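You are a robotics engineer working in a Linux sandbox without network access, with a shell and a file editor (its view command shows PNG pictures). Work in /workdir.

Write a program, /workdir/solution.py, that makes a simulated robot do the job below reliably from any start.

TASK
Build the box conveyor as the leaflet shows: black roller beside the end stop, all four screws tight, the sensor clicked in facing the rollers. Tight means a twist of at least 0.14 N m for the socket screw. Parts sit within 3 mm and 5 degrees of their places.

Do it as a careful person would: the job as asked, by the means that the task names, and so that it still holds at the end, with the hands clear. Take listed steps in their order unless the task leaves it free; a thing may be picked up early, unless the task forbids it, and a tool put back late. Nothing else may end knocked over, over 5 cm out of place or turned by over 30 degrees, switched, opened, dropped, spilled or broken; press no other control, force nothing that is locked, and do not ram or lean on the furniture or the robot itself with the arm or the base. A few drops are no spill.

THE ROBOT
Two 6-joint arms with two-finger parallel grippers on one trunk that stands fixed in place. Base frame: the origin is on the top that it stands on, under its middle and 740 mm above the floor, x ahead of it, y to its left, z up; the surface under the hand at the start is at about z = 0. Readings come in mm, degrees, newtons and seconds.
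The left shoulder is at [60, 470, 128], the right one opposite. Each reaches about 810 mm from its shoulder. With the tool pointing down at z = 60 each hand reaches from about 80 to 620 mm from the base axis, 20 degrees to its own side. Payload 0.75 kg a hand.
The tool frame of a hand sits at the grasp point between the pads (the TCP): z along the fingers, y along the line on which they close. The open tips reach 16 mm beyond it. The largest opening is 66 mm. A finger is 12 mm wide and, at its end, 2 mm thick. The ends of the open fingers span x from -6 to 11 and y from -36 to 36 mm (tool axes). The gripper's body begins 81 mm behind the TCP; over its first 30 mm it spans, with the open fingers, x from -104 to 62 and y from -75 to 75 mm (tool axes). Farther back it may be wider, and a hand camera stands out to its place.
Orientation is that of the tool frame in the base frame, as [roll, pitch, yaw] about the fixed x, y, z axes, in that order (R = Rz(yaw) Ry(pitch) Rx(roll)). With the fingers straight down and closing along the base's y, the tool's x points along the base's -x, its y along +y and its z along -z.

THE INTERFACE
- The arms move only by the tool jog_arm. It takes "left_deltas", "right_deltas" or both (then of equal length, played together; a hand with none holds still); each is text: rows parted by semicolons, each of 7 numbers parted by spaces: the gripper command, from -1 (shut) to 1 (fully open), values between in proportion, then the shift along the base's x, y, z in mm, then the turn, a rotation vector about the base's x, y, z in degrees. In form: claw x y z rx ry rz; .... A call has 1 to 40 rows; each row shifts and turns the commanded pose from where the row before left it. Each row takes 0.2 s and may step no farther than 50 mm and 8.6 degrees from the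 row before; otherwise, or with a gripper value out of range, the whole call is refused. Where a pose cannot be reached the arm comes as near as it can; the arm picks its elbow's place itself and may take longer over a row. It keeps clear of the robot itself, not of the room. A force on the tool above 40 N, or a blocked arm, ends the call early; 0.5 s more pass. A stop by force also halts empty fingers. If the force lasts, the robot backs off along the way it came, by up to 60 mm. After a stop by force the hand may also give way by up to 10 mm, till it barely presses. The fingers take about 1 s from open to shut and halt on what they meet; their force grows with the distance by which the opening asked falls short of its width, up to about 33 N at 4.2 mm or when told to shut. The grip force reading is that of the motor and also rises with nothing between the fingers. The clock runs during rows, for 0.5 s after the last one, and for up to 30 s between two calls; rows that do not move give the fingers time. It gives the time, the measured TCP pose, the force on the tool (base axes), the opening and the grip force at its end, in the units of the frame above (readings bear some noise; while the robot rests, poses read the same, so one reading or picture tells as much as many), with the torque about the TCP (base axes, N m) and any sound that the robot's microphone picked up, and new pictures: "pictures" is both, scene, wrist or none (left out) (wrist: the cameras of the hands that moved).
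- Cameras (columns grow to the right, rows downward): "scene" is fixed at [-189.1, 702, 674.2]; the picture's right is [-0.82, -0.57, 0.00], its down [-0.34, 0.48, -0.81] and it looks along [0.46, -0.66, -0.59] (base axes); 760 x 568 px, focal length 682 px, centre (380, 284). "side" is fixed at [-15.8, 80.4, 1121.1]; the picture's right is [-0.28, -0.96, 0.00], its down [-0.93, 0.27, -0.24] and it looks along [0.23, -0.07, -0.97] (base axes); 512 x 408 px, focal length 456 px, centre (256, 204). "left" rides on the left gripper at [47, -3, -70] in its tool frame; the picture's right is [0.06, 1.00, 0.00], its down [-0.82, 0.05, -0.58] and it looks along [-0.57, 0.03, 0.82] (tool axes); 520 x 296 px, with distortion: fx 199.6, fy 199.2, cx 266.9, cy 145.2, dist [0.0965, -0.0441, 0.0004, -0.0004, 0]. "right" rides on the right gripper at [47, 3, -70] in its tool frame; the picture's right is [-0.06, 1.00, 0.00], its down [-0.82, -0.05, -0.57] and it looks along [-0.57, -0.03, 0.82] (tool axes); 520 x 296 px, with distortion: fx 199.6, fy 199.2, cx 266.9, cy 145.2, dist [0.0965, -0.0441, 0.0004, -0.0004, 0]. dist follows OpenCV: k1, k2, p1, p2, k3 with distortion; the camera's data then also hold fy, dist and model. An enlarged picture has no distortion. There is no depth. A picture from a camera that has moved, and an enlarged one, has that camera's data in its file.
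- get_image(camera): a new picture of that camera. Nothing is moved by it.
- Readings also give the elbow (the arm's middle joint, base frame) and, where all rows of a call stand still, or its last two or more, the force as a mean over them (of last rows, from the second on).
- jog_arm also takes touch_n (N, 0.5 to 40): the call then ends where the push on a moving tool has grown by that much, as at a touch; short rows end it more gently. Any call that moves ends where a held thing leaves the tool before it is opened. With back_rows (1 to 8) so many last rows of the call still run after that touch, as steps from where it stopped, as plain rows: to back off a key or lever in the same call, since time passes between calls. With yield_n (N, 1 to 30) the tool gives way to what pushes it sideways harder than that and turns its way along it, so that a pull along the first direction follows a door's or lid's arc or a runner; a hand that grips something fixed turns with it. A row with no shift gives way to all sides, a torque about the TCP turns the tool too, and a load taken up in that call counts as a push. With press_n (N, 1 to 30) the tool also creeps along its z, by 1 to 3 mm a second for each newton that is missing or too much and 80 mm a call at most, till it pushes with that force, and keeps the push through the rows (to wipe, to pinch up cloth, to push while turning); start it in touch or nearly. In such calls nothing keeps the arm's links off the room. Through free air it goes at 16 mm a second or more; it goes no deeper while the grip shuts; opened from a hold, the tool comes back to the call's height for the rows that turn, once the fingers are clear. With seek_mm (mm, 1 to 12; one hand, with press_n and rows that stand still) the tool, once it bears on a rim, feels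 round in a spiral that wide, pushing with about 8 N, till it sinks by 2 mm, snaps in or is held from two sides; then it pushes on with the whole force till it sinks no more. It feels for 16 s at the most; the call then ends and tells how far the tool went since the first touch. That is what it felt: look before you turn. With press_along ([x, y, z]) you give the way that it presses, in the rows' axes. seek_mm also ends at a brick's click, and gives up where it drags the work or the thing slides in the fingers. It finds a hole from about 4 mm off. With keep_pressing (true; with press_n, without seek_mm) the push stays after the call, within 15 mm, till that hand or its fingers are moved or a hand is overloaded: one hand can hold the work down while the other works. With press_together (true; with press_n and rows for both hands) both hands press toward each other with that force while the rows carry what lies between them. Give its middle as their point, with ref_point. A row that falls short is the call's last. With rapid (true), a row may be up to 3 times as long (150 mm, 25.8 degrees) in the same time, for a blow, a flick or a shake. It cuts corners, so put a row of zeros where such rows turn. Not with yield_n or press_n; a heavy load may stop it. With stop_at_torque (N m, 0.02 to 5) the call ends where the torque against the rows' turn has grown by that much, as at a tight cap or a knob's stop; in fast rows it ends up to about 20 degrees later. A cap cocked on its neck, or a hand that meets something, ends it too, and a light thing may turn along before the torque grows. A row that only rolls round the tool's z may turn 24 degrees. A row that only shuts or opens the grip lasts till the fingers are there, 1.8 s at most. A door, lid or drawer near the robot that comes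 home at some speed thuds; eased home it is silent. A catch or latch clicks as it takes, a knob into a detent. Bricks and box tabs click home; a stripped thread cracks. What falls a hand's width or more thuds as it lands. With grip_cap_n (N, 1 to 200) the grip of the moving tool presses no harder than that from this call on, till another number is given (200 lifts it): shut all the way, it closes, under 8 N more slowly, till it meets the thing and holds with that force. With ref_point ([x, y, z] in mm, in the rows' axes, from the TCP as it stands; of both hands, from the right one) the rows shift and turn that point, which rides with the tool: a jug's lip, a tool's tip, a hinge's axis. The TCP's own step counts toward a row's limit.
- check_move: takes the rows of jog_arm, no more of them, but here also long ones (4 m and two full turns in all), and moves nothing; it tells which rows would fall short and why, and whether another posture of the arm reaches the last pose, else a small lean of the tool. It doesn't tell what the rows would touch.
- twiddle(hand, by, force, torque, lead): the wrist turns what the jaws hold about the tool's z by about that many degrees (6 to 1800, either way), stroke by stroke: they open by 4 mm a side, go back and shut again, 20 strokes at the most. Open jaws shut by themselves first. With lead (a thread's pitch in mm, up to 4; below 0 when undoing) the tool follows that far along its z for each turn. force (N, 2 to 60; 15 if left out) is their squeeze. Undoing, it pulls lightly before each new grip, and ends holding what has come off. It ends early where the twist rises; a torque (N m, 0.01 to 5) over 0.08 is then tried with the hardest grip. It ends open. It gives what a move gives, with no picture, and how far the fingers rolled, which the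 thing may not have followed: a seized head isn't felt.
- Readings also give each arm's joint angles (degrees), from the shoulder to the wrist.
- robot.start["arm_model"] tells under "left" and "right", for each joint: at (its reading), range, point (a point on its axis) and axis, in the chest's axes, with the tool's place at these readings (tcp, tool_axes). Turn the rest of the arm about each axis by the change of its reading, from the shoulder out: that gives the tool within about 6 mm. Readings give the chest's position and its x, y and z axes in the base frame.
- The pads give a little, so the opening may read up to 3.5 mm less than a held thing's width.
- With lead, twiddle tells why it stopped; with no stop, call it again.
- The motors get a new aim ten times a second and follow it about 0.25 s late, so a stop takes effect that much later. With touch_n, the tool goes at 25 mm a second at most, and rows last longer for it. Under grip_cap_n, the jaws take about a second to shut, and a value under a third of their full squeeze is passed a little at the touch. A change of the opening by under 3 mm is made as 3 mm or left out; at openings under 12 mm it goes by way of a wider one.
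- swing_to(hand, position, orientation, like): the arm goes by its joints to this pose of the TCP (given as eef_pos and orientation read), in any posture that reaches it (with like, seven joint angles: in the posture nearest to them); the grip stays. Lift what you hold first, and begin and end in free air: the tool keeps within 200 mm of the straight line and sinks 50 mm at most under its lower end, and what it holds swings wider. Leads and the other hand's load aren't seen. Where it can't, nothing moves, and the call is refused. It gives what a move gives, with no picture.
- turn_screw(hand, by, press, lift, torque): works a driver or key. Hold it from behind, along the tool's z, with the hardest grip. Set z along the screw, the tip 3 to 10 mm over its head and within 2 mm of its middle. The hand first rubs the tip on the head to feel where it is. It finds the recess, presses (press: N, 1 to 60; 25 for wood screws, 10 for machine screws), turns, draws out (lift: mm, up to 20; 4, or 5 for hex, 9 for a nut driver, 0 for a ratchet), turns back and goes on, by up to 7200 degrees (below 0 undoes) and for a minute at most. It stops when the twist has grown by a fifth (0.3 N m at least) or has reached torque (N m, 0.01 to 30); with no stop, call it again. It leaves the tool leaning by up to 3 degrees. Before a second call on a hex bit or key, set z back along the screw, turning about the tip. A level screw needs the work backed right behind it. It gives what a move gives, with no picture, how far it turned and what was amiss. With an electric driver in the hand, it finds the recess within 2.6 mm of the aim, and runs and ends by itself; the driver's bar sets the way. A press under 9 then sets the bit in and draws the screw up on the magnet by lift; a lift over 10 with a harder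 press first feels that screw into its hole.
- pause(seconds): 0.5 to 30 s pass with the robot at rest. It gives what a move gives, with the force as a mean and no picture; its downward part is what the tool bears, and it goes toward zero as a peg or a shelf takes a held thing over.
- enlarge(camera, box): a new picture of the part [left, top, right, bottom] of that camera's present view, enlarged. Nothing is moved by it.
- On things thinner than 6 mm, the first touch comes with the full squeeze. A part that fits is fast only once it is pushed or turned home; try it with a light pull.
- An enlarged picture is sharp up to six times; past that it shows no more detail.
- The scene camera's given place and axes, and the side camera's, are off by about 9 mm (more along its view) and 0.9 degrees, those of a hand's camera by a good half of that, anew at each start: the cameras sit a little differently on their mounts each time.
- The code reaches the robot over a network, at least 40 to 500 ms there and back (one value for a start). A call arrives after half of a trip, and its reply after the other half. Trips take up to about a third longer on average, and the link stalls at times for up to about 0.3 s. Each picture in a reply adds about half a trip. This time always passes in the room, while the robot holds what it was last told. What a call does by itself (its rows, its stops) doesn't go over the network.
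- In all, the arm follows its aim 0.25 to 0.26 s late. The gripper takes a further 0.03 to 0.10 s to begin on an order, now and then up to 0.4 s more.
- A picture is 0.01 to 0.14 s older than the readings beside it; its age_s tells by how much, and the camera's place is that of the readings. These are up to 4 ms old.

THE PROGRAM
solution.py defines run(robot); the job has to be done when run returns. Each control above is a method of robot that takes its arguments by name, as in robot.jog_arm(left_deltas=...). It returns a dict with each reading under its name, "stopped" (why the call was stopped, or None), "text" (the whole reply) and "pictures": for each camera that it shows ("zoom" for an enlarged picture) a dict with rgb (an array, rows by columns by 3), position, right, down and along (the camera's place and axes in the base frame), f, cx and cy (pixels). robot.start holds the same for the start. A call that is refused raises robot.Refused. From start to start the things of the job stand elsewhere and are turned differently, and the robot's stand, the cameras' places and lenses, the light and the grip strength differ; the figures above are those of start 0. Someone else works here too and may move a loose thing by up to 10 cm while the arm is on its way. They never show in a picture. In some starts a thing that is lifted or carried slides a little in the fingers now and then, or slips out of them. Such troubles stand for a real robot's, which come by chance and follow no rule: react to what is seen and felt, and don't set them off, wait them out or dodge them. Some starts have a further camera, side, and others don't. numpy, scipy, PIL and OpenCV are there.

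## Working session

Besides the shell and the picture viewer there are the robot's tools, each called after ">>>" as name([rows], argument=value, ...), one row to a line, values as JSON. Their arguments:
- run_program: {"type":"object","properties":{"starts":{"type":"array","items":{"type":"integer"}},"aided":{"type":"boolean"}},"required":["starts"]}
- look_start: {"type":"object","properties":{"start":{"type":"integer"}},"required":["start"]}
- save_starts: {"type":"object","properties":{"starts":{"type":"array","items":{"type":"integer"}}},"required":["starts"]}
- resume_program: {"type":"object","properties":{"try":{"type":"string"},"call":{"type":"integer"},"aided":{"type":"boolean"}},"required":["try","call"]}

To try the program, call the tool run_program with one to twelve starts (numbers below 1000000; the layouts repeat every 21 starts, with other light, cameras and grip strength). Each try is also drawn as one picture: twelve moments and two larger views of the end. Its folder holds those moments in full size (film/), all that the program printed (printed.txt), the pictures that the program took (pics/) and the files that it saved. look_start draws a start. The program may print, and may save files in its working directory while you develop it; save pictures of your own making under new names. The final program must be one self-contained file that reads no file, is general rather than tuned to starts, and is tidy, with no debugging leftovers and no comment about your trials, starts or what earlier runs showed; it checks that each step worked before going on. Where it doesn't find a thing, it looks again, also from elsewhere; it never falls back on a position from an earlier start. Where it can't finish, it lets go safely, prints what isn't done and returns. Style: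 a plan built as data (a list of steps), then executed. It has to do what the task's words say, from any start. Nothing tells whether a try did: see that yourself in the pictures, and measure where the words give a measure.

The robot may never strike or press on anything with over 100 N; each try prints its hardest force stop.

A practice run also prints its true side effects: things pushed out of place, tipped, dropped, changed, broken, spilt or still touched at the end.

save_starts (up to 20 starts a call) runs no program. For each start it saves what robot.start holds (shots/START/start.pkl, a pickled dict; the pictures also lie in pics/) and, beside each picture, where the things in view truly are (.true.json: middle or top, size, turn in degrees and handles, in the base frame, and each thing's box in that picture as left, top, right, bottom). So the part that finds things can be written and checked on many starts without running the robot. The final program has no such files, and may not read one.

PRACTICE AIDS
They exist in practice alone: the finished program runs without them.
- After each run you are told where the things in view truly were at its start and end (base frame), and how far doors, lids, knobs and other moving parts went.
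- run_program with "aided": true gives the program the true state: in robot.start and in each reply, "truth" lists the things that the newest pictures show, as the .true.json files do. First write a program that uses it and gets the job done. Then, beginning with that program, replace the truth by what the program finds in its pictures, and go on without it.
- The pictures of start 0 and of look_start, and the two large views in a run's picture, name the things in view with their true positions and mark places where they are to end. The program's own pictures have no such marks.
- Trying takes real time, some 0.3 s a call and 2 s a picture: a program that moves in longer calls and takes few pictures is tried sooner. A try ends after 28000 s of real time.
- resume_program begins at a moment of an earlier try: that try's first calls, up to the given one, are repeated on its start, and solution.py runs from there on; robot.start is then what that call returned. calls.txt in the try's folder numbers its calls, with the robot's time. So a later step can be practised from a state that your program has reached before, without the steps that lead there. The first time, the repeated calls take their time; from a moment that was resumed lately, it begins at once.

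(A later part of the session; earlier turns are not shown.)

```bash
cd /workdir; cat src/k_job.py
```

```text
# ---------------------------------------------------------------- the job

# Places for looking, given for the left hand: x, y, z, yaw and pitch.
SURVEY = [(330, 130, 235, 0, 0), (370, 130, 215, 70, -10), (350, 130, 215, -80, 10), (200, 130, 215, -80, 0), (220, 130, 215, 0, 20),
          (200, 150, 215, 80, 0), (300, 400, 215, 80, 0), (300, 400, 215, 0, 20), (300, 400, 215, -80, 0), (390, 400, 215, 0, 0)]
PARKING = (300, 410, 225, 0, 0)
FINGER_BOX = (150, 70, 400, 200)
IN_HAND_COVER = spread(3, 0.5, 2, 1.0, 4, 1.0)
SLIP_COVER = spread(4, 0.6, 4, 1.5, 9, 1.5)
TIGHT = 0.14


def station(arm, x, y, z, yaw, pitch):
    return shift(x, arm.sign * y, z) @ down(arm.sign * yaw, pitch)


class Job:
    def __init__(self, robot):
        self.robot, belief = robot, Belief()
        self.arms = [Arm(robot, side, belief) for side in ("left", "right")]
        self.world = World(belief, self.arms)
        self.planner = Planner(self.world, self.arms)
        self.last_seen, self.lost = np.array([300.0, 0.0, 0.0]), False

    # ---- moving and looking

    def travel(self, arm, goal):
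        for other in self.arms:
            if other is not arm:
                self.park(other)
        arm.follow(self.planner.route(arm, goal))

    def park(self, arm):
        goal = station(arm, *PARKING)
        if np.linalg.norm(gap_to(arm.tool, goal)[:3]) > 40:
            arm.follow(self.planner.route(arm, goal))

    def pictures(self, arm, *focus):
        """A wide view, and a close one of each set of points."""
        views = [arm.eye.view(arm.picture(), arm.gap)]
        for points in focus:
            pixels = np.clip(views[0].project(points), 0, views[0].size)
            half = np.maximum(np.ptp(pixels, axis=0) / 2 + 14, (52, 36))
            middle = np.clip((pixels.min(0) + pixels.max(0)) / 2 + (5, -2), half, views[0].size - half)
            if half[0] < 170 and half[1] < 140:
                views.append(arm.eye.view(arm.picture(np.r_[middle - half, middle + half]), arm.gap))
        return views

    def survey(self):
        """Calibrates both hands on the frame and finds all things."""
        world, views = self.world, []
        for arm in self.arms:
            arm.open(WIDEST)
            pictures = []
            for place in SURVEY:
                self.travel(arm, station(arm, *place))
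                pictures += [arm.picture()] if pictures else [arm.picture(FINGER_BOX), arm.picture()]
            arm.eye.tune(pictures[:5], arm.gap)
            own = [arm.eye.view(picture, arm.gap) for picture in pictures[1:]]
            if not any(world.find_frame([own[k] for k in order]) for order in ((2, 0, 4), (4, 3, 0), (3, 2, 1))):
                raise Trouble("the frame is not in sight")
            for k in (4, 3, 0, 1, 5, 7, 8, 9, 6):
                world.observe([own[k]], world.frame)
            views += own
        world.find_room([view.eye.correct(view) for view in views])
        world.find_all(views)
        for kind in PARTS:
            if world.missing(kind):
                self.hunt(kind)

    def hunt(self, kind):
        """Looks for missing parts from other places, first from near where something was last seen."""
        world, views, self.lost = self.world, [], False
        for arm in sorted(self.arms, key=lambda a: -a.sign * self.last_seen[1]):
            arm.open(WIDEST)
            goals = [moved(station(arm, *place), self.planner.chance.uniform(-1, 1, 6) * (20, 20, 0, 0, 0, 8)) for place in SURVEY]
            for goal in sorted(goals, key=lambda T: np.linalg.norm(T[:2, 3] - self.last_seen[:2])):
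                self.travel(arm, goal)
                views += self.pictures(arm)
                world.tie(views[-1])
                if len(views) > 1:
                    world.search(views, kind, 0.77 if len(views) < 6 else 0.72)
                if not world.missing(kind):
                    return
        world.search(views, kind, 0.64)

    def lose(self, thing):
        self.last_seen, self.lost = thing.T[:3, 3], True
        self.world.refuted.append(self.last_seen)
        self.world.remove(thing)
        raise Trouble(f"the {thing.kind.name} is not where it was")

    def look_at(self, arm, thing):
        """Pictures of a thing from where the hand is; they also renew the frame's pose if they show it."""
        views, frame = self.pictures(arm, np.vstack([corners for _, corners in thing.solids()])), self.world.frame
        if sighted(views[0], apply(raised(frame.T, WALL_TOP), frame.kind.spine), []).mean() > 0.3:
            self.world.observe(views[:1], frame)
        return views

    def sight(self, arm, thing):
        """Measures a loose thing from close by."""
        if not self.world.confirm(self.look_at(arm, thing), thing):
            self.lose(thing)

    def check_grip(self, arm):
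        """Notices when the part has left the fingers."""
        if arm.part and not -5.5 < arm.gap - arm.hold.width < 4:
            name, self.last_seen, self.lost, arm.part = arm.part.name, arm.tool[:3, 3], True, None
            raise Trouble(f"the {name} is not in the fingers")

    def measure(self, arm, *focus):
        """Measures how the part sits in the fingers, allowing for a slip, and where the frame is."""
        self.check_grip(arm)
        kind, to_part, taken = arm.part, adjoint(arm.hold.T @ shift(z=12)), arm.tool @ inv(arm.taken)
        views, blockers = self.pictures(arm, *focus), self.world.blockers()
        fit = refine(kind, views, taken, to_part @ IN_HAND_COVER @ to_part.T, blockers, arm.load())
        if fit.share < (0.6 if kind in ROLLERS else 0.72):
            slips = [taken @ twist(to_part @ (x, 0, z, 0, pitch, 0)) for x, z, pitch in product((0, -8, 8), (0, 5), (0, -15, 15))]
            slipped = max((refine(kind, views, T, to_part @ SLIP_COVER @ to_part.T, blockers) for T in slips), key=lambda f: f.score)
            if slipped.good and slipped.score > fit.score + 0.08 * fit.count:
                fit, arm.taken = slipped, inv(slipped.T) @ arm.tool
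        CUR['hand'] = '%.2f/%d' % (fit.share, fit.count)
        if fit.good:
            arm.hold = Hold(inv(fit.T) @ arm.tool, arm.hold.width, arm.hold.opening, 0.0)
        return self.world.observe(views, self.world.frame, blockers=kind.shape.placed(arm.load())).good and fit.good

    # ---- picking and laying down

    def pick(self, move):
        """Takes a thing up, unless it turns out to lie elsewhere than was planned for."""
        arm, thing = move.arm, move.thing
        planned = move.tool()
        arm.open(move.hold.opening)
        self.travel(arm, planned @ shift(z=-BACK_OFF))
        for distance in (BACK_OFF / 2, 8):
            self.sight(arm, thing)
            change = gap_to(planned, move.tool())
            if np.linalg.norm(change[:3]) > 7 or np.linalg.norm(change[3:]) > 9:
                return
            arm.slide(move.tool() @ shift(z=-distance))
        arm.settle(move.tool() @ shift(z=-8), 1.2, 2)
        arm.slide(move.tool())
        arm.settle(move.tool(), 1.2, 1)
        thing.misses += 1
        arm.open(0)
        if not -5.5 < arm.gap - move.hold.width < 4:
            arm.open(move.hold.opening)
            arm.slide(arm.tool @ shift(z=-BACK_OFF))
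            raise Trouble(f"the fingers missed the {thing.kind.name}")
        slip = untwist(inv(move.tool()) @ arm.tool) * (1, 0, 1, 0, 1, 0)
        arm.part, arm.hold = thing.kind, Hold(move.hold.T @ twist(slip), move.hold.width, move.hold.opening, 0.0)
        arm.taken, arm.spot, arm.misses = arm.hold.T, move.spot, 0
        self.world.remove(thing)
        arm.slide(raised(arm.tool, BACK_OFF), pace=10)
        self.check_grip(arm)

    def let_go(self, arm):
        """Opens the fingers and backs off; gives the thing that was held."""
        thing = self.world.add(arm.part, arm.load())
        arm.part = None
        arm.open(arm.hold.opening)
        arm.slide(arm.tool @ shift(z=-BACK_OFF / 2))
        arm.slide(arm.tool @ shift(z=-BACK_OFF / 2))
        return thing

    def landing(self, arm, T):
        """How the held part is best turned to come down at T, or None if it cannot."""
        costs, turns = rate(arm, arm.part, [arm.hold], T, self.world.solids())
        return turns[0] if np.isfinite(costs[0]) else None

    def lay_down(self, arm, goal):
        """Lays the part on a free spot of the table from which it can be taken to the goal."""
        kind, solids = arm.part, self.world.solids()
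        self.measure(arm, apply(arm.load(), kind.spine))
        if arm.spot is None or self.landing(arm, arm.spot) is None:
            finals = self.planner.finals(kind, goal, solids)
            arm.spot = self.planner.relay(arm, kind, [arm.hold], np.zeros(1), finals, solids)[2]
        if arm.spot is None:
            hanging = pose(axes=(down(0) @ inv(arm.hold.T))[:3, :3])
            arm.spot = self.planner.relay(arm, kind, [arm.hold], np.zeros(1), finals, solids, [raised(hanging, -kind.lowest(hanging))])[2]
        if arm.spot is None:
            raise Trouble(f"there is no free spot for the {kind.name}")
        spot = arm.spot @ self.landing(arm, arm.spot)
        spot = raised(spot, -kind.lowest(spot))
        self.travel(arm, raised(spot, BACK_OFF) @ arm.hold.T)
        self.measure(arm, apply(arm.load(), kind.spine))
        arm.slide(raised(spot, 8) @ arm.hold.T)
        arm.slide(raised(spot, -3) @ arm.hold.T, pace=4, free=False)
        self.sight(arm, self.let_go(arm))

    # ---- fitting parts

    def accept(self, arm, thing, seat):
        """Looks whether a thing is home in its seat, and if so counts it to the frame."""
        home = self.world.is_home(self.look_at(arm, thing), thing, seat)
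        if home:
            self.world.build_in(thing, seat)
        return home

    def insert(self, arm, step, turned):
        """Brings the held part into its seat; tells whether it is there when the hand has let go."""
        kind, world = arm.part, self.world

        def aim(height, x=0.0, y=0.0):
            return raised(world.frame.T @ shift(x, y) @ step.seat, height) @ turned @ arm.hold.T

        def height():
            return (arm.load()[:3, 3] - (world.frame.T @ step.seat)[:3, 3])[2]

        def measure():
            return self.measure(arm, *[apply(world.frame.T @ step.seat, ends) for ends in kind.ends])

        arm.misses += 1
        self.travel(arm, aim(kind.above + 22))
        measure()
        arm.slide(aim(kind.above + 4))
        measure()
        arm.settle(aim(kind.above + 3), 0.8, 2)
        arm.slide(aim(kind.entry + 2), pace=6, free=False)
        probe, inside = kind.entry - 7, kind.entry - 4
        arm.slide(aim(probe), pace=4, free=False)
        for radius in (2.0, 3.5):
            if height() > inside:
                circle = [aim(probe, radius * np.cos(a), radius * np.sin(a)) for a in np.radians(np.arange(0, 406, 45))]
                arm.follow([arm.joints_for(T) for T in circle + [aim(probe)]], free=False)
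        if height() < inside:
            arm.slide(aim(-4), pace=4, free=False)
            measure()
            if height() < kind.play:
                return self.accept(arm, self.let_go(arm), step.seat)
        arm.slide(aim(kind.above + 10))
        return False

    def seat(self, step):
        """One move towards seating a part; tells whether it is seated."""
        kind, world = step.kind, self.world
        goal, arm = world.frame.T @ step.seat, next((arm for arm in self.arms if arm.part), None)
        if arm:
            turned = self.landing(arm, goal) if arm.spot is None and arm.misses < 4 else None
            return self.lay_down(arm, goal) if turned is None else self.insert(arm, step, turned)
        if world.missing(kind) and (self.lost or not world.of(kind)):
            self.hunt(kind)
        if not world.of(kind):
            raise Trouble(f"no {kind.name} is in sight")
        astray = [thing for thing in world.of(kind) if np.linalg.norm(thing.T[:3, 3] - goal[:3, 3]) < 30]
        for thing in astray[:1]:
            for _ in range(2):
                arm = self.reach_down(apply(step.seat, (kind.radius + 15) * Z), WIDEST, 8)[0]
                if self.accept(arm, thing, step.seat):
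                    return True
            self.sight(arm, thing)
        return self.pick(self.planner.first_move(astray or world.of(kind), goal))

    def reach_down(self, place, opening, whim=0.0, roll=None):
        """Brings the handier arm upright over a place on the frame; gives it, and its pose with the fingers' ends there."""
        options = []
        for arm, yaw in product(self.arms, range(-180, 180, 10)):
            T = shift(*place) @ down(yaw) @ shift(z=-16)
            tools = np.array([self.world.frame.T @ raised(T, dz) for dz in (0, 30)])
            cost = strain(arm, tools).mean() + 30 / max(room_for(arm, tools, opening, self.world.room).min(), 0.1)
            cost += self.planner.chance.uniform(0, whim) if roll is None else abs(arm.links.joints(tools[0])[5] - roll) / 10
            options.append((cost, arm, T))
        _, arm, T = min(options, key=lambda option: option[0])
        arm.open(opening)
        self.travel(arm, raised(self.world.frame.T @ T, 30))
        return arm, T

    def gauge(self, arm, kind, seat, slack):
        """How high a part that has been set in stands over its seat."""
        frame, centre = self.world.frame, seat @ shift(z=slack / 2)
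        views = self.pictures(arm, np.vstack([c for _, c in kind.shape.placed(frame.T @ centre)]))
        self.world.observe(views, frame)
        cover, blockers = spread(0.7, 0.7, slack / 2, 2, 2, 0.01), self.world.blockers()
        fits = [refine(kind, views, frame.T @ centre, cover, blockers, frame.T @ seat @ shift(z=z)) for z in np.linspace(0, slack, 4)]
        fit = max(fits, key=lambda f: f.score)
        if not fit.good:
            raise Trouble(f"the {kind.name} cannot be made out in its place")
        return (inv(frame.T @ seat) @ fit.T)[2, 3]

    def tighten(self, step):
        """Turns a screw in with the fingers; tells whether its head is down and has taken well over the twist asked."""
        frame = self.world.frame
        arm, T = self.reach_down(apply(step.seat, 6 * Z), 26, roll=-145)

        def stroke(out, turns, pace):
            goal = frame.T @ T @ shift(-1.0 if out > 0 else -2.5)
            arm.settle(raised(goal, out + 6), 0.7, 3)
            arm.slide(raised(goal, out + 0.5 if out > 0 else -2.5), pace=4, free=False)
            arm.open(0)
            if abs(arm.gap - 11.7) > 2:
                raise Trouble("the fingers missed the screw's head")
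            twists = []
            while len(twists) < len(turns) and (out <= 0 or max(twists, default=0) < TIGHT):
                twists.append(arm.roll(turns[len(twists)], pace))
            arm.open(26)
            arm.slide(raised(arm.tool, 14))
            arm.roll(-sum(turns[:len(twists)]))
            note('  stroke', fmt(twists, 2), 'truth', [(t['centre'][2], t['yaw']) for t in REC[0].truth if t['name'] == 'socket screw' and np.linalg.norm(t['centre'] - goal[:3, 3]) < 30])
            return np.sort(twists)[-3:].mean()

        proofs, down_yet = 0, False
        for _ in range(14):
            out = self.gauge(arm, SCREW, step.seat, 8)
            if out > 1.0:
                stroke(out, [145] * 2, 20)
            elif down_yet:
                twist_taken = stroke(0, [8] * 9, 3)
                proofs, down_yet = proofs + (twist_taken > TIGHT + 0.04), twist_taken > 0.1
            else:
                down_yet = stroke(0.01, [24] * 12, 12) > 0.1
            if proofs == 2:
                return self.gauge(arm, SCREW, step.seat, 8) < 1.0
        return False

    def press(self, step):
        """Pushes a part home with the shut fingers."""
        frame = self.world.frame
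        height = step.kind.shape.solids[0][1][:, 2].max()
        arm, T = self.reach_down(apply(step.seat, height * Z), 30)
        out = self.gauge(arm, step.kind, step.seat, 12)
        arm.open(0)
        arm.slide(raised(frame.T @ T, out + 2), pace=6)
        for force in (10, 20, 30):
            reply = arm.jog(np.zeros((10, 6)), press_n=force)
            note(reply["text"])
        arm.drive.restart(arm.q)
        arm.slide(raised(frame.T @ T, 25))
        arm.open(30)
        return self.gauge(arm, step.kind, step.seat, 12) < 100

    def clear_frame(self, step):
        """One move towards taking out what lies in the frame; tells whether it is empty."""
        frame, arm = self.world.frame.T, next((arm for arm in self.arms if arm.part), None)
        goals = {each.kind: frame @ each.seat for each in PLAN if each.kind}
        if arm:
            return self.lay_down(arm, goals[arm.part])
        for thing in self.world.things:
            points = apply(inv(frame) @ thing.T, thing.kind.spine)
            if thing.kind in goals and ((np.abs(points[:, 0] - 10) < 180) & (np.abs(points[:, 1]) < 70)).any():
                return self.pick(self.planner.first_move([thing], goals[thing.kind], aside=True))
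        return True

    def find_things(self, step):
        self.survey()
        return True

    def rest(self, step):
        for arm in self.arms:
            self.park(arm)
        return True

    def recover(self):
        """After trouble: finds out what the hands still hold, and gets them clear."""
        for arm in self.arms:
            if arm.part:
                arm.open(0)
                if not -5.5 < arm.gap - arm.hold.width < 4:
                    self.last_seen, self.lost, arm.part = arm.tool[:3, 3], True, None
                    arm.open(arm.hold.opening)
            elif arm.opening == 0:
                arm.open(26)
            if arm.tool[2, 3] < 110:
                arm.slide(arm.links.drawn_in(raised(arm.tool, 30), 0))

    def do(self, step):
        """Works at a step till it is done, or till it has been tried too often."""
        troubled = False
        for _ in range(20):
            try:
                if troubled:
                    troubled = self.recover()
                if step.action(self, step):
                    return True
            except (Trouble, self.robot.Refused) as trouble:
                print(f"{step.name}: {trouble}")
                troubled = True
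        return False


class Step:
    def __init__(self, name, action, kind=None, seat=None):
        self.name, self.action, self.kind, self.seat = name, action, kind, seat


HOLES = [shift(x, y) for y in (RAIL_LINE, -RAIL_LINE) for x in (SCREW_AT, -SCREW_AT)]
PLAN = [
    Step("find the parts", Job.find_things),
    Step("clear the frame", Job.clear_frame),
    *[Step(f"seat steel roller {k + 1}", Job.seat, STEEL_ROLLER, shift(x, 0, 40) @ turn(z=90)) for k, x in enumerate(SLOTS[-2::-1])],
    Step("seat the black roller", Job.seat, BLACK_ROLLER, shift(SLOTS[-1], 0, 40) @ turn(z=90)),
    *[Step(f"seat rail {k + 1}", Job.seat, RAIL, shift(0, y, WALL_TOP + 7)) for k, y in enumerate((RAIL_LINE, -RAIL_LINE))],
    *[step for k, hole in enumerate(HOLES) for step in (Step(f"set screw {k + 1}", Job.seat, SCREW, raised(hole, WALL_TOP + 13)),
                                                        Step(f"tighten screw {k + 1}", Job.tighten, SCREW, raised(hole, WALL_TOP + 8)))],
    Step("seat the end stop", Job.seat, END_STOP, shift(END_WALL, 0, END_WALL_TOP + 16) @ turn(z=90)),
    Step("set the sensor", Job.seat, SENSOR, shift(*SOCKET, 64)),
    Step("click the sensor in", Job.press, SENSOR, shift(*SOCKET, 64)),
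    Step("take the hands away", Job.rest),
]
```

```bash
cd /workdir; cat src/f_parts.py src/i_world.py
```

```text
# ---------------------------------------------------------------- the kit
# The frame's x runs towards the end stop, its y towards the sensor socket; its origin lies between the four screws.

WALL_TOP, END_WALL_TOP, SOCKET_TOP, FLOOR = 50.0, 39.8, 55.8, 5.8
SLOTS = np.arange(-150.0, 151.0, 50.0)
RAIL_LINE, SCREW_AT, PIN_AT = 68.9, 125.0, 75.0
SOCKET, END_WALL = (25.0, 98.0), 190.1
ALONG_X = turn(y=90)


def frame_wall(shape, side):
    """One of the two long walls: notches for the axles, pins and screw holes for a rail."""
    inner, back, outer = side * np.array([53.9, 61.85, 82.05])
    first, last, top, low, bevel = -177.8, 199.9, WALL_TOP, WALL_TOP - 14, WALL_TOP - 2
    shape.box((first, last), (inner, outer), (0, low), weight=0).box((first, last), (back, outer), (0, top), weight=0)
    shape.edge((first, outer, top), (last, outer, top), Z, side * Y)
    shape.edge((first, outer, 0), (last, outer, 0), -Z, side * Y, weight=0.2)
    shape.edge((first, inner, FLOOR), (180.2, inner, FLOOR), Z, -side * Y, weight=0.2)
    shape.edge((first, inner, FLOOR), (first, inner, top), -X, -side * Y, weight=0.5)
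    for x, normal in ((first, -X), (last, X)):
        shape.edge((x, outer, top), (x, inner, top), Z, normal)
        shape.edge((x, outer, 0), (x, outer, top), normal, side * Y, weight=0.5)
    for a, b in zip(np.r_[first, SLOTS + 6.2], np.r_[SLOTS - 6.2, last]):
        shape.box((a, b), (inner, back), (0, top), weight=0)
        shape.box((max(a - 1.8, first), min(b + 1.8, last)), (inner, back), (0, bevel), weight=0)
        shape.edge((a, inner, top), (b, inner, top), Z, -side * Y)
    for x in SLOTS:
        for k in (1, -1):
            slope = unit((-k, 0, 1))
            shape.edge((x + k * 6.2, inner, top), (x + k * 6.2, back, top), Z, slope)
            shape.edge((x + k * 4.4, inner, bevel), (x + k * 4.4, back, bevel), slope, -k * X)
            shape.edge((x + k * 4.4, inner, bevel), (x + k * 4.4, inner, low), -side * Y, -k * X)
        shape.edge((x - 4.4, inner, low), (x + 4.4, inner, low), Z, -side * Y)
        shape.edge((x - 6.2, back, top), (x + 6.2, back, top), Z, -side * Y)
    for k in (1, -1):
        shape.ring((k * SCREW_AT, side * RAIL_LINE, top), 4.2).ring((k * SCREW_AT, side * 30, 7.5), 4, weight=0.5)
        shape.cylinder(2.85, top, top + 8.3, 12, T=shift(k * PIN_AT, side * RAIL_LINE), creases=False)


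def frame_shape():
    shape = Shape(0.05)
    for side in (1, -1):
        frame_wall(shape, side)
        shape.cylinder(3.75, END_WALL_TOP, END_WALL_TOP + 17, 12, T=shift(END_WALL, side * 30), creases=False)
        x = END_WALL + side * 9.85
        shape.edge((x, -53.9, END_WALL_TOP), (x, 53.9, END_WALL_TOP), Z, side * X)
    shape.box((180.25, 199.9), (-53.9, 53.9), (0, END_WALL_TOP), weight=0).box((-177.8, 199.9), (-54, 54), (0, FLOOR), weight=0)
    shape.edge((-177.8, -53.9, FLOOR), (-177.8, 53.9, FLOOR), Z, -X, weight=0.5)
    shape.box((-18, 18), (-15.9, 15.9), (WALL_TOP - 14, SOCKET_TOP), T=shift(*SOCKET))
    mouth = np.c_[np.add(rectangle((-12.4, 12.4), (-10.9, 10.9)), SOCKET), np.full(4, SOCKET_TOP)]
    for a, b in zip(mouth, np.roll(mouth, -1, 0)):
        shape.edge(a, b, Z, Z)
    return shape


def frame_kind():
    bulk = Shape().box((-178, 200), (54, 82), (0, WALL_TOP)).box((-178, 200), (-54, -82), (0, WALL_TOP))
    bulk.box((180, 200), (-54, 54), (0, END_WALL_TOP)).box((-178, 200), (-54, 54), (0, FLOOR))
    bulk.box((-18, 18), (-16, 16), (WALL_TOP - 14, SOCKET_TOP), T=shift(*SOCKET))
    for k, side in product((1, -1), (1, -1)):
        bulk.box((-3, 3), (-3, 3), (0, WALL_TOP + 8.5), T=shift(k * PIN_AT, side * RAIL_LINE))
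    bulk.box((-4, 4), (-34, 34), (0, END_WALL_TOP + 17), T=shift(END_WALL))
    return Kind("frame", frame_shape(), "plain", [], (40, 40, 0.2, 0.05, 0.05, 10), bulk=bulk)


def finger_shape(gap):
    shape = Shape()
    for side in (1, -1):
        base, root, tip = (side * (gap / 2 + np.array(ys)) for ys in ((3.5, 25), (3.4, 18.6), (0.35, 2.0)))
        shape.prism(rectangle((-16, 18.1), root), -31, 16, upper=rectangle((-2.6, 7.5), tip), creases=False)
        shape.prism(rectangle((-27, 29), base), -48, -31, upper=rectangle((-18, 20), root), weight=0)
        shape.box((-27, 29), base, (-80, -48), weight=0)
    return shape


def roller_shape(fuzz):
    shape = Shape(fuzz).cylinder(13.9, -51.6, 51.6, T=ALONG_X, creases=False)
    return shape.cylinder(3.8, 51, 61, 12, T=ALONG_X, weight=2).cylinder(3.8, -61, -51, 12, T=ALONG_X, weight=2)


def bar_shape(length, width, height, holes):
    shape = Shape().box((-length / 2, length / 2), (-width / 2, width / 2), (-height / 2, height / 2), 2.5)
    for (x, radius), k, face in product(holes, (1, -1), (Z, -Z)):
        shape.ring(k * x * X + face * height / 2, radius, face)
    return shape


def rest_shape(length):
    shape, ends = Shape(), (-length / 2, length / 2)
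    return shape.box(ends, (-68, 68), (0, 6)).box(ends, (54, 64.4), (6, 27), weight=0.5).box(ends, (-54, -64.4), (6, 27), weight=0.5)


class Kind:
    """A kind of thing: its shape, its colour, the poses in which it may lie and how far these may be off."""

    def __init__(self, name, shape, layer, rests, sway, count=1, bulk=None, symmetry=180):
        self.name, self.shape, self.layer, self.rests, self.count = name, shape, layer, rests, count
        self.bulk, self.cover, self.symmetry = bulk or shape, spread(*sway), symmetry
        corners = np.vstack([c for _, c in self.bulk.solids])
        low, high = corners.min(0), corners.max(0)
        self.length, along = (high - low).max(), np.eye(3)[(high - low).argmax()]
        self.radius = np.sort(high - low)[1] / 2
        self.spine = (low + high) / 2 + np.outer(np.linspace(-1, 1, 3 + int(self.length / 20)), along) * (self.length / 2 - 0.6 * self.radius)
        self.holds, self.turns, self.skews = [], [np.eye(4)], []

    def lowest(self, T):
        return min(corners[:, 2].min() for _, corners in self.shape.placed(T))

    def flat(self, T):
        """The nearest pose in which it lies flat on the table."""
        options = []
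        for rest, turned in product(self.rests, self.turns):
            axis = np.cross((T @ turned)[:3, :3] @ rest[2, :3], Z)
            if (T @ turned)[2, :3] @ rest[2, :3] > 0:
                options.append((np.linalg.norm(axis), pose(T[:3, 3], rot(axis / RAD) @ T[:3, :3])))
        level = min(options, key=lambda option: option[0], default=(0, T))[1]
        return raised(level, -self.lowest(level))

    def lookalikes(self, T):
        """The poses that have about the same footprint as this one."""
        angles = {"screw holder": (0, 180), "roller rest": (0, 90), "sensor": (0, 90, 180, 270), "screw": (0, 180)}.get(self.name, (0,))
        slips = (0, 10, -10) if self.length > 130 else (0,)
        return [pose(T[:3, 3], rot(angle * Z) @ T[:3, :3]) @ shift(slip) for angle in angles for slip in slips]


FLAT = (6, 6, 1.5, 0.4, 0.4, 3)
LEAFLET = Kind("leaflet", Shape().box((-206, 206), (0, 2), (0, 300), T=turn(x=-28)), "plain", [], (25, 15, 2, 0.5, 0.5, 4),
               bulk=Shape().prism([(0, 0), (170, 0), (170, 270), (143, 270)], -208, 208, T=pose(axes=np.c_[Y, Z, X])))
HOLDER = Kind("screw holder", Shape().box((-98, 98), (-34, 34), (0, 6)).box((-98, 53), (-18, 18), (6, 16), weight=0.5)
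              .box((53, 98), (-18, 18), (6, 42), weight=0.5).cylinder(3, 42, 60, 8, T=shift(77.5), weight=0)
              .cylinder(14.3, 60, 126, 12, T=shift(77.5), creases=False, weight=0.5), "wood", [np.eye(4)], FLAT, symmetry=360)
ROLLER_RESTS = tuple(Kind("roller rest", rest_shape(length), "wood", [np.eye(4)], FLAT) for length in (188, 140))
RAIL_REST = Kind("rail rest", Shape().box((-92, 92), (-8.5, 8.5), (0, 4)).box((92, 108), (-46, 46), (0, 12))
                 .box((-108, -92), (-46, 46), (0, 12)), "wood", [np.eye(4)], FLAT)
STEEL_ROLLER = Kind("steel roller", roller_shape(1.0), "grey", [shift(z=19)], (4, 4, 2, 0.01, 3, 4), 6)
BLACK_ROLLER = Kind("black roller", roller_shape(0.25), "black", [shift(z=19)], (4, 4, 3, 0.01, 3, 4))
RAIL = Kind("rail", bar_shape(340, 26, 14, ((PIN_AT, 3.2), (SCREW_AT, 4.5))), "blue", [shift(z=14)], (8, 6, 6, 6, 2, 3), 2)
END_STOP = Kind("end stop", bar_shape(100, 20, 32, ((30, 4.2),)), "yellow", [shift(z=16)], (6, 6, 3, 3, 3, 6))
SENSOR = Kind("sensor", Shape().box((-12, 12), (-8, 10), (-20, 20)), "orange", [shift(z=12) @ turn(x=82), shift(z=20)],
              (5, 3, 3, 4, 8, 4), symmetry=360)
SCREW = Kind("screw", Shape().cylinder(6.5, 6, 14, 16, creases=False).cylinder(3.85, -13.2, 6, 12, creases=False), "speck",
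             [shift(z=5.5) @ turn(x=81), shift(z=18)], (4, 3, 3, 8, 12, 0.01), 4, symmetry=360)
LARGE = (RAIL, STEEL_ROLLER, BLACK_ROLLER, END_STOP, SENSOR, HOLDER, RAIL_REST, *ROLLER_RESTS)
ROLLERS = (STEEL_ROLLER, BLACK_ROLLER)
PARTS = (STEEL_ROLLER, BLACK_ROLLER, RAIL, SCREW, END_STOP, SENSOR)


def fitting(kind, above, entry, play, *ends):
    """How a part goes in: the heights over its seat where it is clear of the frame and where it enters,
    how far it may seem off when it is home, and the regions to look at."""
    kind.above, kind.entry, kind.play = above, entry, play
    kind.ends = [np.array(list(product(*ranges)), float) for ranges in ends]


for roller in ROLLERS:
    fitting(roller, 24, 13.8, 5.0, ((42, 70), (-16, 16), (8, 30)), ((-42, -70), (-16, 16), (8, 30)))
fitting(RAIL, 8.5, 8.3, 3.0, ((60, 135), (-16, 16), (-7, 20)), ((-60, -135), (-16, 16), (-7, 20)))
fitting(SCREW, 14, 14, 3.5, ((-12, 12), (-12, 12), (0, 40)))
fitting(END_STOP, 17, 17, 3.0, ((20, 55), (-14, 14), (-16, 30)), ((-20, -55), (-14, 14), (-16, 30)))
fitting(SENSOR, 12, 12, 8.0, ((-18, 18), (-16, 16), (-5, 36)))
# ---------------------------------------------------------------- the things on the table

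SEATED_COVER = spread(0.7, 0.7, 0.7, 0.5, 0.5, 0.5)


def sighted(view, points, blockers):
    """Which of the points a view shows."""
    ahead = (points - view.T[:3, 3]) @ view.T[:3, 2] > 20
    return ahead & view.shows(view.project(points), 1) & ~hidden(view.T[:3, 3], points, blockers)


def refine(kind, views, guess, cover, blockers, start=None):
    """Fits a kind of thing by all its edges, from a start or else from the guess and from where its colour is."""
    distance, sway = np.linalg.norm(guess[:3, 3] - views[0].T[:3, 3]), np.sqrt(cover[0, 0])
    blur = min(np.sqrt(np.trace(cover[:3, :3])) + np.sqrt(np.trace(cover[3:, 3:])) * RAD * kind.length / 3, kind.radius) / distance

    def rough(layer, f):
        return Fit(kind.shape, views, guess, cover, blockers, layer, [w for w in (20, 12, 7, 4, 2.5) if w < 1.5 * blur * f]).T

    def best(starts):
        fits = [Fit(kind.shape, views, guess, cover, blockers, "plain", (2.5, 1.5, 1.0), T) for T in starts]
        return max(fits, key=lambda f: f.score - 0.5 * f.surprise)

    starts, sharpest = [guess if start is None else start], max(view.f for view in views)
    if start is None and blur * views[0].f > 2:
        starts.append(rough(kind.layer, views[0].f))
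    if start is None and sharpest > 300 and kind.length < 60:
        starts += [rough("plain", sharpest), rough("dark" if kind is SCREW else kind.layer, sharpest)]
    fit = best(starts)
    if kind in ROLLERS:
        fit = best([fit.T @ shift(x) for x in (0, 4, -4, 8, -8, 12, -12) if abs(x) < 2 * sway])
    fit.fill = 1.0
    if kind.layer not in ("plain", "wood"):
        points = apply(fit.T, kind.spine)
        values = np.hstack([v.sample(kind.layer, v.project(points)[None])[0][sighted(v, points, blockers)] for v in views])
        fit.fill = values.mean() if len(values) else 0.0
    coloured = fit.fill > 0.4 or (kind is SCREW and fit.share > 0.76 and fit.count > 50)
    fit.good = fit.share > (0.47 if kind in ROLLERS else 0.6) and fit.support > 12 and coloured
    return fit


def cradled(rest, place, T):
    """The pose in the notches of a rest at that place for a roller near T, or None if it does not lie there."""
    there = inv(place) @ T
    if abs(there[0, 3]) < rest.length / 2 - 8 and abs(there[1, 3]) < 20 and abs(there[1, 0]) > 0.98:
        return shift(*apply(place, there[0, 3] * X)[:2], 22) @ turn(z=heading(T[:3, 0]))
    return None


class Thing:
    size = 6

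    def __init__(self, kind, T):
        self.kind, self.T, self.sighted, self.misses = kind, T, T, 0

    def adjust(self, step):
        self.T = self.T @ twist(step)

    def solids(self):
        return self.kind.bulk.placed(self.T)


class World:
    """Where the frame and the things are; every sighting also improves the calibration of the arm."""

    def __init__(self, belief, arms):
        self.belief, self.things, self.seated, self.refuted = belief, [], [], []
        self.frame = self.top = self.bare = None
        posts = Shape().cylinder(56, 0, 45, 12).cylinder(42, 0, 110, 12).cylinder(24, 0, 1000, 12)
        for arm in arms:
            base = shift(*arm.links.shoulder[:2])
            posts.cylinder(112, 0, 16, 12, T=base).cylinder(80, 0, 62, 12, T=base).cylinder(58, 0, 170, 12, T=base)
        self.room = posts.solids

    def solids(self, but=()):
        return self.room + [s for thing in self.things if thing not in but for s in thing.solids()]

    def blockers(self, but=()):
        """The solids that may hide something."""
        return self.room + [s for thing in self.things if thing not in but for s in thing.kind.shape.placed(thing.T)]

    def add(self, kind, T):
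        self.things.append(Thing(kind, T))
        self.put(self.things[-1], T)
        return self.things[-1]

    def put(self, thing, T):
        """Starts anew on a thing's pose; its height follows from what bears it, where that is plain."""
        kind, cover = thing.kind, thing.kind.cover
        if kind in ROLLERS:
            T = T @ turn(x=-np.degrees(np.arctan2(T[2, 1], T[2, 2])))
        if kind in PARTS:
            borne = self.borne(thing, T)
            if borne is None:
                T = raised(T, max(-kind.lowest(T), 0))
            else:
                T, axes = borne, adjoint(pose(axes=borne[:3, :3].T))
                cover = axes @ spread(5, 5, 0.5, 0.7, 0.7, 6) @ axes.T
        thing.T = T
        self.belief.add(thing, cover)

    def borne(self, thing, T):
        """The pose near T of a part that lies flat on the table, or of a roller in the notches of its rest."""
        kind, flat = thing.kind, thing.kind.flat(T)
        points = apply(flat, kind.spine)
        for rest in self.of(*ROLLER_RESTS) if kind in ROLLERS else ():
            if cradled(rest.kind, rest.T, T) is not None:
                return cradled(rest.kind, rest.T, T)
        under = np.vstack([points * (1, 1, 0) + z * Z for z in (2, 5)])
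        near = np.abs(points - apply(T, kind.spine)).max() < (11 if kind in ROLLERS else 5.5)
        return flat if near and clearances(under[None], 0.0, self.solids([thing])).min() > 2 else None

    def remove(self, thing):
        self.belief.drop(thing)
        self.things.remove(thing)

    def observe(self, views, thing, start=None, blockers=()):
        """Fits a thing in views that were taken at one pose; a good fit is taken in."""
        view, calibration = views[0], views[0].eye.calibration
        calibration.travel(view.reading)
        for each in views:
            each.eye.correct(each)
        H = np.zeros((6, len(self.belief.cover)))
        H[:, self.belief.slots(thing)] = np.eye(6)
        H[:, self.belief.slots(calibration)] = -adjoint(inv(thing.T) @ view.tool) @ calibration.model(view.reading)[1]
        cover = 2 * H @ self.belief.cover @ H.T
        fit = refine(thing.kind, views, thing.T, cover, self.blockers([thing]) + list(blockers), start)
        if fit.good:
            self.belief.learn(H, fit.information, (fit.information + np.linalg.inv(cover)) @ untwist(inv(thing.T) @ fit.T))
            for each in views:
                each.eye.correct(each)
        return fit

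    def find_frame(self, views):
        """Finds the frame in the first views of a hand that is not yet calibrated."""
        outline = Kind("outline", Shape().box((-178, 200), (-82, 82), (0, 1)), "grey", [], np.ones(6))
        T = Chart(views, "grey", WALL_TOP, 4, box=(60, 560, -450, 450)).matches(outline, np.eye(4), -1, 1)[0][1]
        sway, chance = np.array([18, 10, 10, 2.5, 2.5, 2]), np.random.default_rng(0)
        starts = [T @ turn(z=180 * k) @ twist(chance.normal(size=6) * sway * (k > 1)) for k in range(24)]
        frame = frame_kind()
        fits = [Fit(frame.shape, views, start, spread(*1.5 * sway), widths=(12, 7, 4, 2.5)) for start in starts]
        T = max(fits, key=lambda f: f.support - 0.6 * f.count).T
        fit = Fit(frame.shape, views[:1], T, spread(9, 9, 9, 2, 2, 2), widths=(7, 4, 2.5, 1.5))
        if fit.share < 0.65 or fit.support < 80:
            return False
        self.frame = self.frame or self.add(frame, shift(*T[:2, 3]) @ turn(z=heading(T[:3, 0])))
        return self.observe(views[:1], self.frame, fit.T).good

    def find_room(self, views):
        """Finds the table top, the wall along its right edge, and the leaflet: the largest pale patch behind the frame."""
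        self.bare = Chart(views, "table", 0, 4)
        top = self.bare.largest_patch()
        self.top = cv2.convexHull(top[top[:, 0] < 610, :2].astype(np.float32))[:, 0]
        edge = max(top[np.abs(top[:, 0] - x) < 60, 1].min() for x in (320, 440))
        self.room += Shape().box((-400, 900), (edge - 100, edge), (0, 1000)).solids
        x = self.frame.T[0, 3]
        patch = Chart(views, "grey", 0, 4, self.solids(), (x + 100, x + 360, -350, 350)).largest_patch()
        foot = patch[patch[:, 0] < patch[:, 0].min() + 60]
        T = shift(foot[:, 0].min() + 5, (foot[:, 1].min() + foot[:, 1].max()) / 2) @ turn(z=-90)
        self.room += LEAFLET.bulk.placed(Fit(LEAFLET.shape, views, T, LEAFLET.cover, self.solids(), widths=(12, 7, 4, 2)).T)

    def of(self, *kinds):
        return [thing for thing in self.things if thing.kind in kinds]

    def missing(self, kind):
        return kind.count - len(self.of(kind)) - sum(seated is kind for seated, _ in self.seated)

    def leads(self, views, kind):
        """Where the colours suggest a thing of this kind."""
        for rest in kind.rests:
            level = 0.7 * kind.bulk.placed(rest)[0][1][:, 2].max() + 1
            if kind in ROLLER_RESTS:
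                chart = Chart(views, kind.layer, level + 6, 4, self.room + self.frame.solids())
                chart.values = closed(chart.values, 5)
                chart.confine(self.top, [s for thing in self.things if thing.kind.layer == "wood" for s in thing.solids()])
            else:
                chart = Chart(views, kind.layer, level, 2 if kind.length < 60 else 4, self.solids())
            yield from chart.confine(self.top, self.room).matches(kind, rest, 0.2, self.missing(kind) + (12 if kind is SCREW else 3))

    def search(self, views, kind, least=0.66):
        """Adds the things of a kind that the views show and that are not known yet."""
        fits, solids = [], self.solids()
        for match, T in self.leads(views, kind) if self.missing(kind) else ():
            near = sorted(views, key=lambda v: np.linalg.norm(v.T[:3, 3] - T[:3, 3]))
            near = [v for v in near if sighted(v, apply(raised(T, 30 * (kind.layer == "wood")), kind.spine), solids).mean() > 0.2][:5]
            for guess in kind.lookalikes(T) if near else ():
                fit = refine(kind, near, guess, kind.cover, solids)
                refuted = sum(np.linalg.norm(place - fit.T[:3, 3]) < 12 for place in self.refuted)
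                if fit.good and kind.lowest(fit.T) > -8 and fit.share > min(least + 0.05 * max(refuted - 1, 0), 0.8) - 0.4 * max(match - 0.5, 0):
                    load = sum(kind in ROLLER_RESTS and cradled(kind, fit.T, roller.T) is not None for roller in self.of(*ROLLERS))
                    fits.append(((fit.share - 0.45) ** 2 * fit.fill * (match + 0.3) * (1 + 2 * load), fit.T))
        for _, T in sorted(fits, key=lambda f: -f[0]):
            others = [s for thing in self.things if kind.layer != "wood" or thing.kind.layer == "wood" for s in thing.solids()]
            taken = (clearances(apply(T, kind.spine)[:, None], 0.0, others).min(1, initial=20) < -1).mean() > 0.6
            if self.missing(kind) and not taken:
                self.add(kind, T)

    def find_all(self, views):
        """Finds the large things, improves the calibration on them, and then finds all things anew."""
        for kind in LARGE:
            self.search(views, kind)
        for view in views:
            self.tie(view)
        for thing in self.of(*LARGE):
            self.remove(thing)
        for kind in LARGE + LARGE + (SCREW,):
            self.search([view.eye.correct(view) for view in views], kind)
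        for thing in self.of(*PARTS):
            self.put(thing, thing.sighted)

    def tie(self, view):
        """Observes every large thing with clear edges that a view shows well."""
        for thing in self.things:
            points = apply(raised(thing.T, 10), thing.kind.spine)
            if np.linalg.norm(thing.T[:3, 3] - view.T[:3, 3]) < 400 and thing.kind not in (SCREW, STEEL_ROLLER):
                if sighted(view, points, [] if thing is self.frame else self.solids([thing])).mean() > 0.3:
                    self.observe([view], thing)

    def confirm(self, views, thing):
        """Fits a loose thing anew, allowing for a small move and for a mistaken turn; tells whether it is still there."""
        kind, level = thing.kind, adjoint(pose(axes=thing.T[:3, :3].T))
        self.belief.fade(thing, np.ones(6), level @ spread(2, 2, 0.2, 0.2, 0.2, 2) @ level.T)
        fits = [refine(kind, views, T, kind.cover, self.blockers([thing])) for T in kind.lookalikes(thing.T)]
        best = max(fits, key=lambda f: f.score + 0.03 * f.count * (f is fits[0]))
        if best.good and (best is not fits[0] or np.linalg.norm(best.T[:3, 3] - thing.T[:3, 3]) > 8):
            self.put(thing, best.T)
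        return best.good and self.observe(views, thing, best.T).good

    def is_home(self, views, thing, seat):
        """Whether a part fits the pictures in its seat at least as well as when it is caught on the way in."""
        kind, T, blockers = thing.kind, self.frame.T @ seat, self.blockers([thing])
        home = refine(kind, views, T, SEATED_COVER, blockers)
        caught = [raised(T, kind.entry)]
        if kind.length > 60:
            caught += [raised(T, kind.entry / 2) @ turn(y=k * kind.entry / kind.length / RAD) for k in (1, -1)]
        rivals = [refine(kind, views, start, 2 * SEATED_COVER, blockers, start).score for start in caught]
        note('   home', '%.2f %d' % (home.share, home.count), fmt(untwist(inv(T) @ home.T)), 'score %.0f' % home.score, fmt(rivals, 0))
        return home.good and home.score > max(rivals) - 0.02 * home.count

    def build_in(self, thing, seat):
        """From now on a part counts as a piece of the frame."""
        self.remove(thing)
        self.seated.append((thing.kind, seat))
        self.frame.kind.bulk.join(thing.kind.bulk, seat)
        if thing.kind.length > 60:
            self.frame.kind.shape.join(thing.kind.shape, seat, thing.kind not in ROLLERS)
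```

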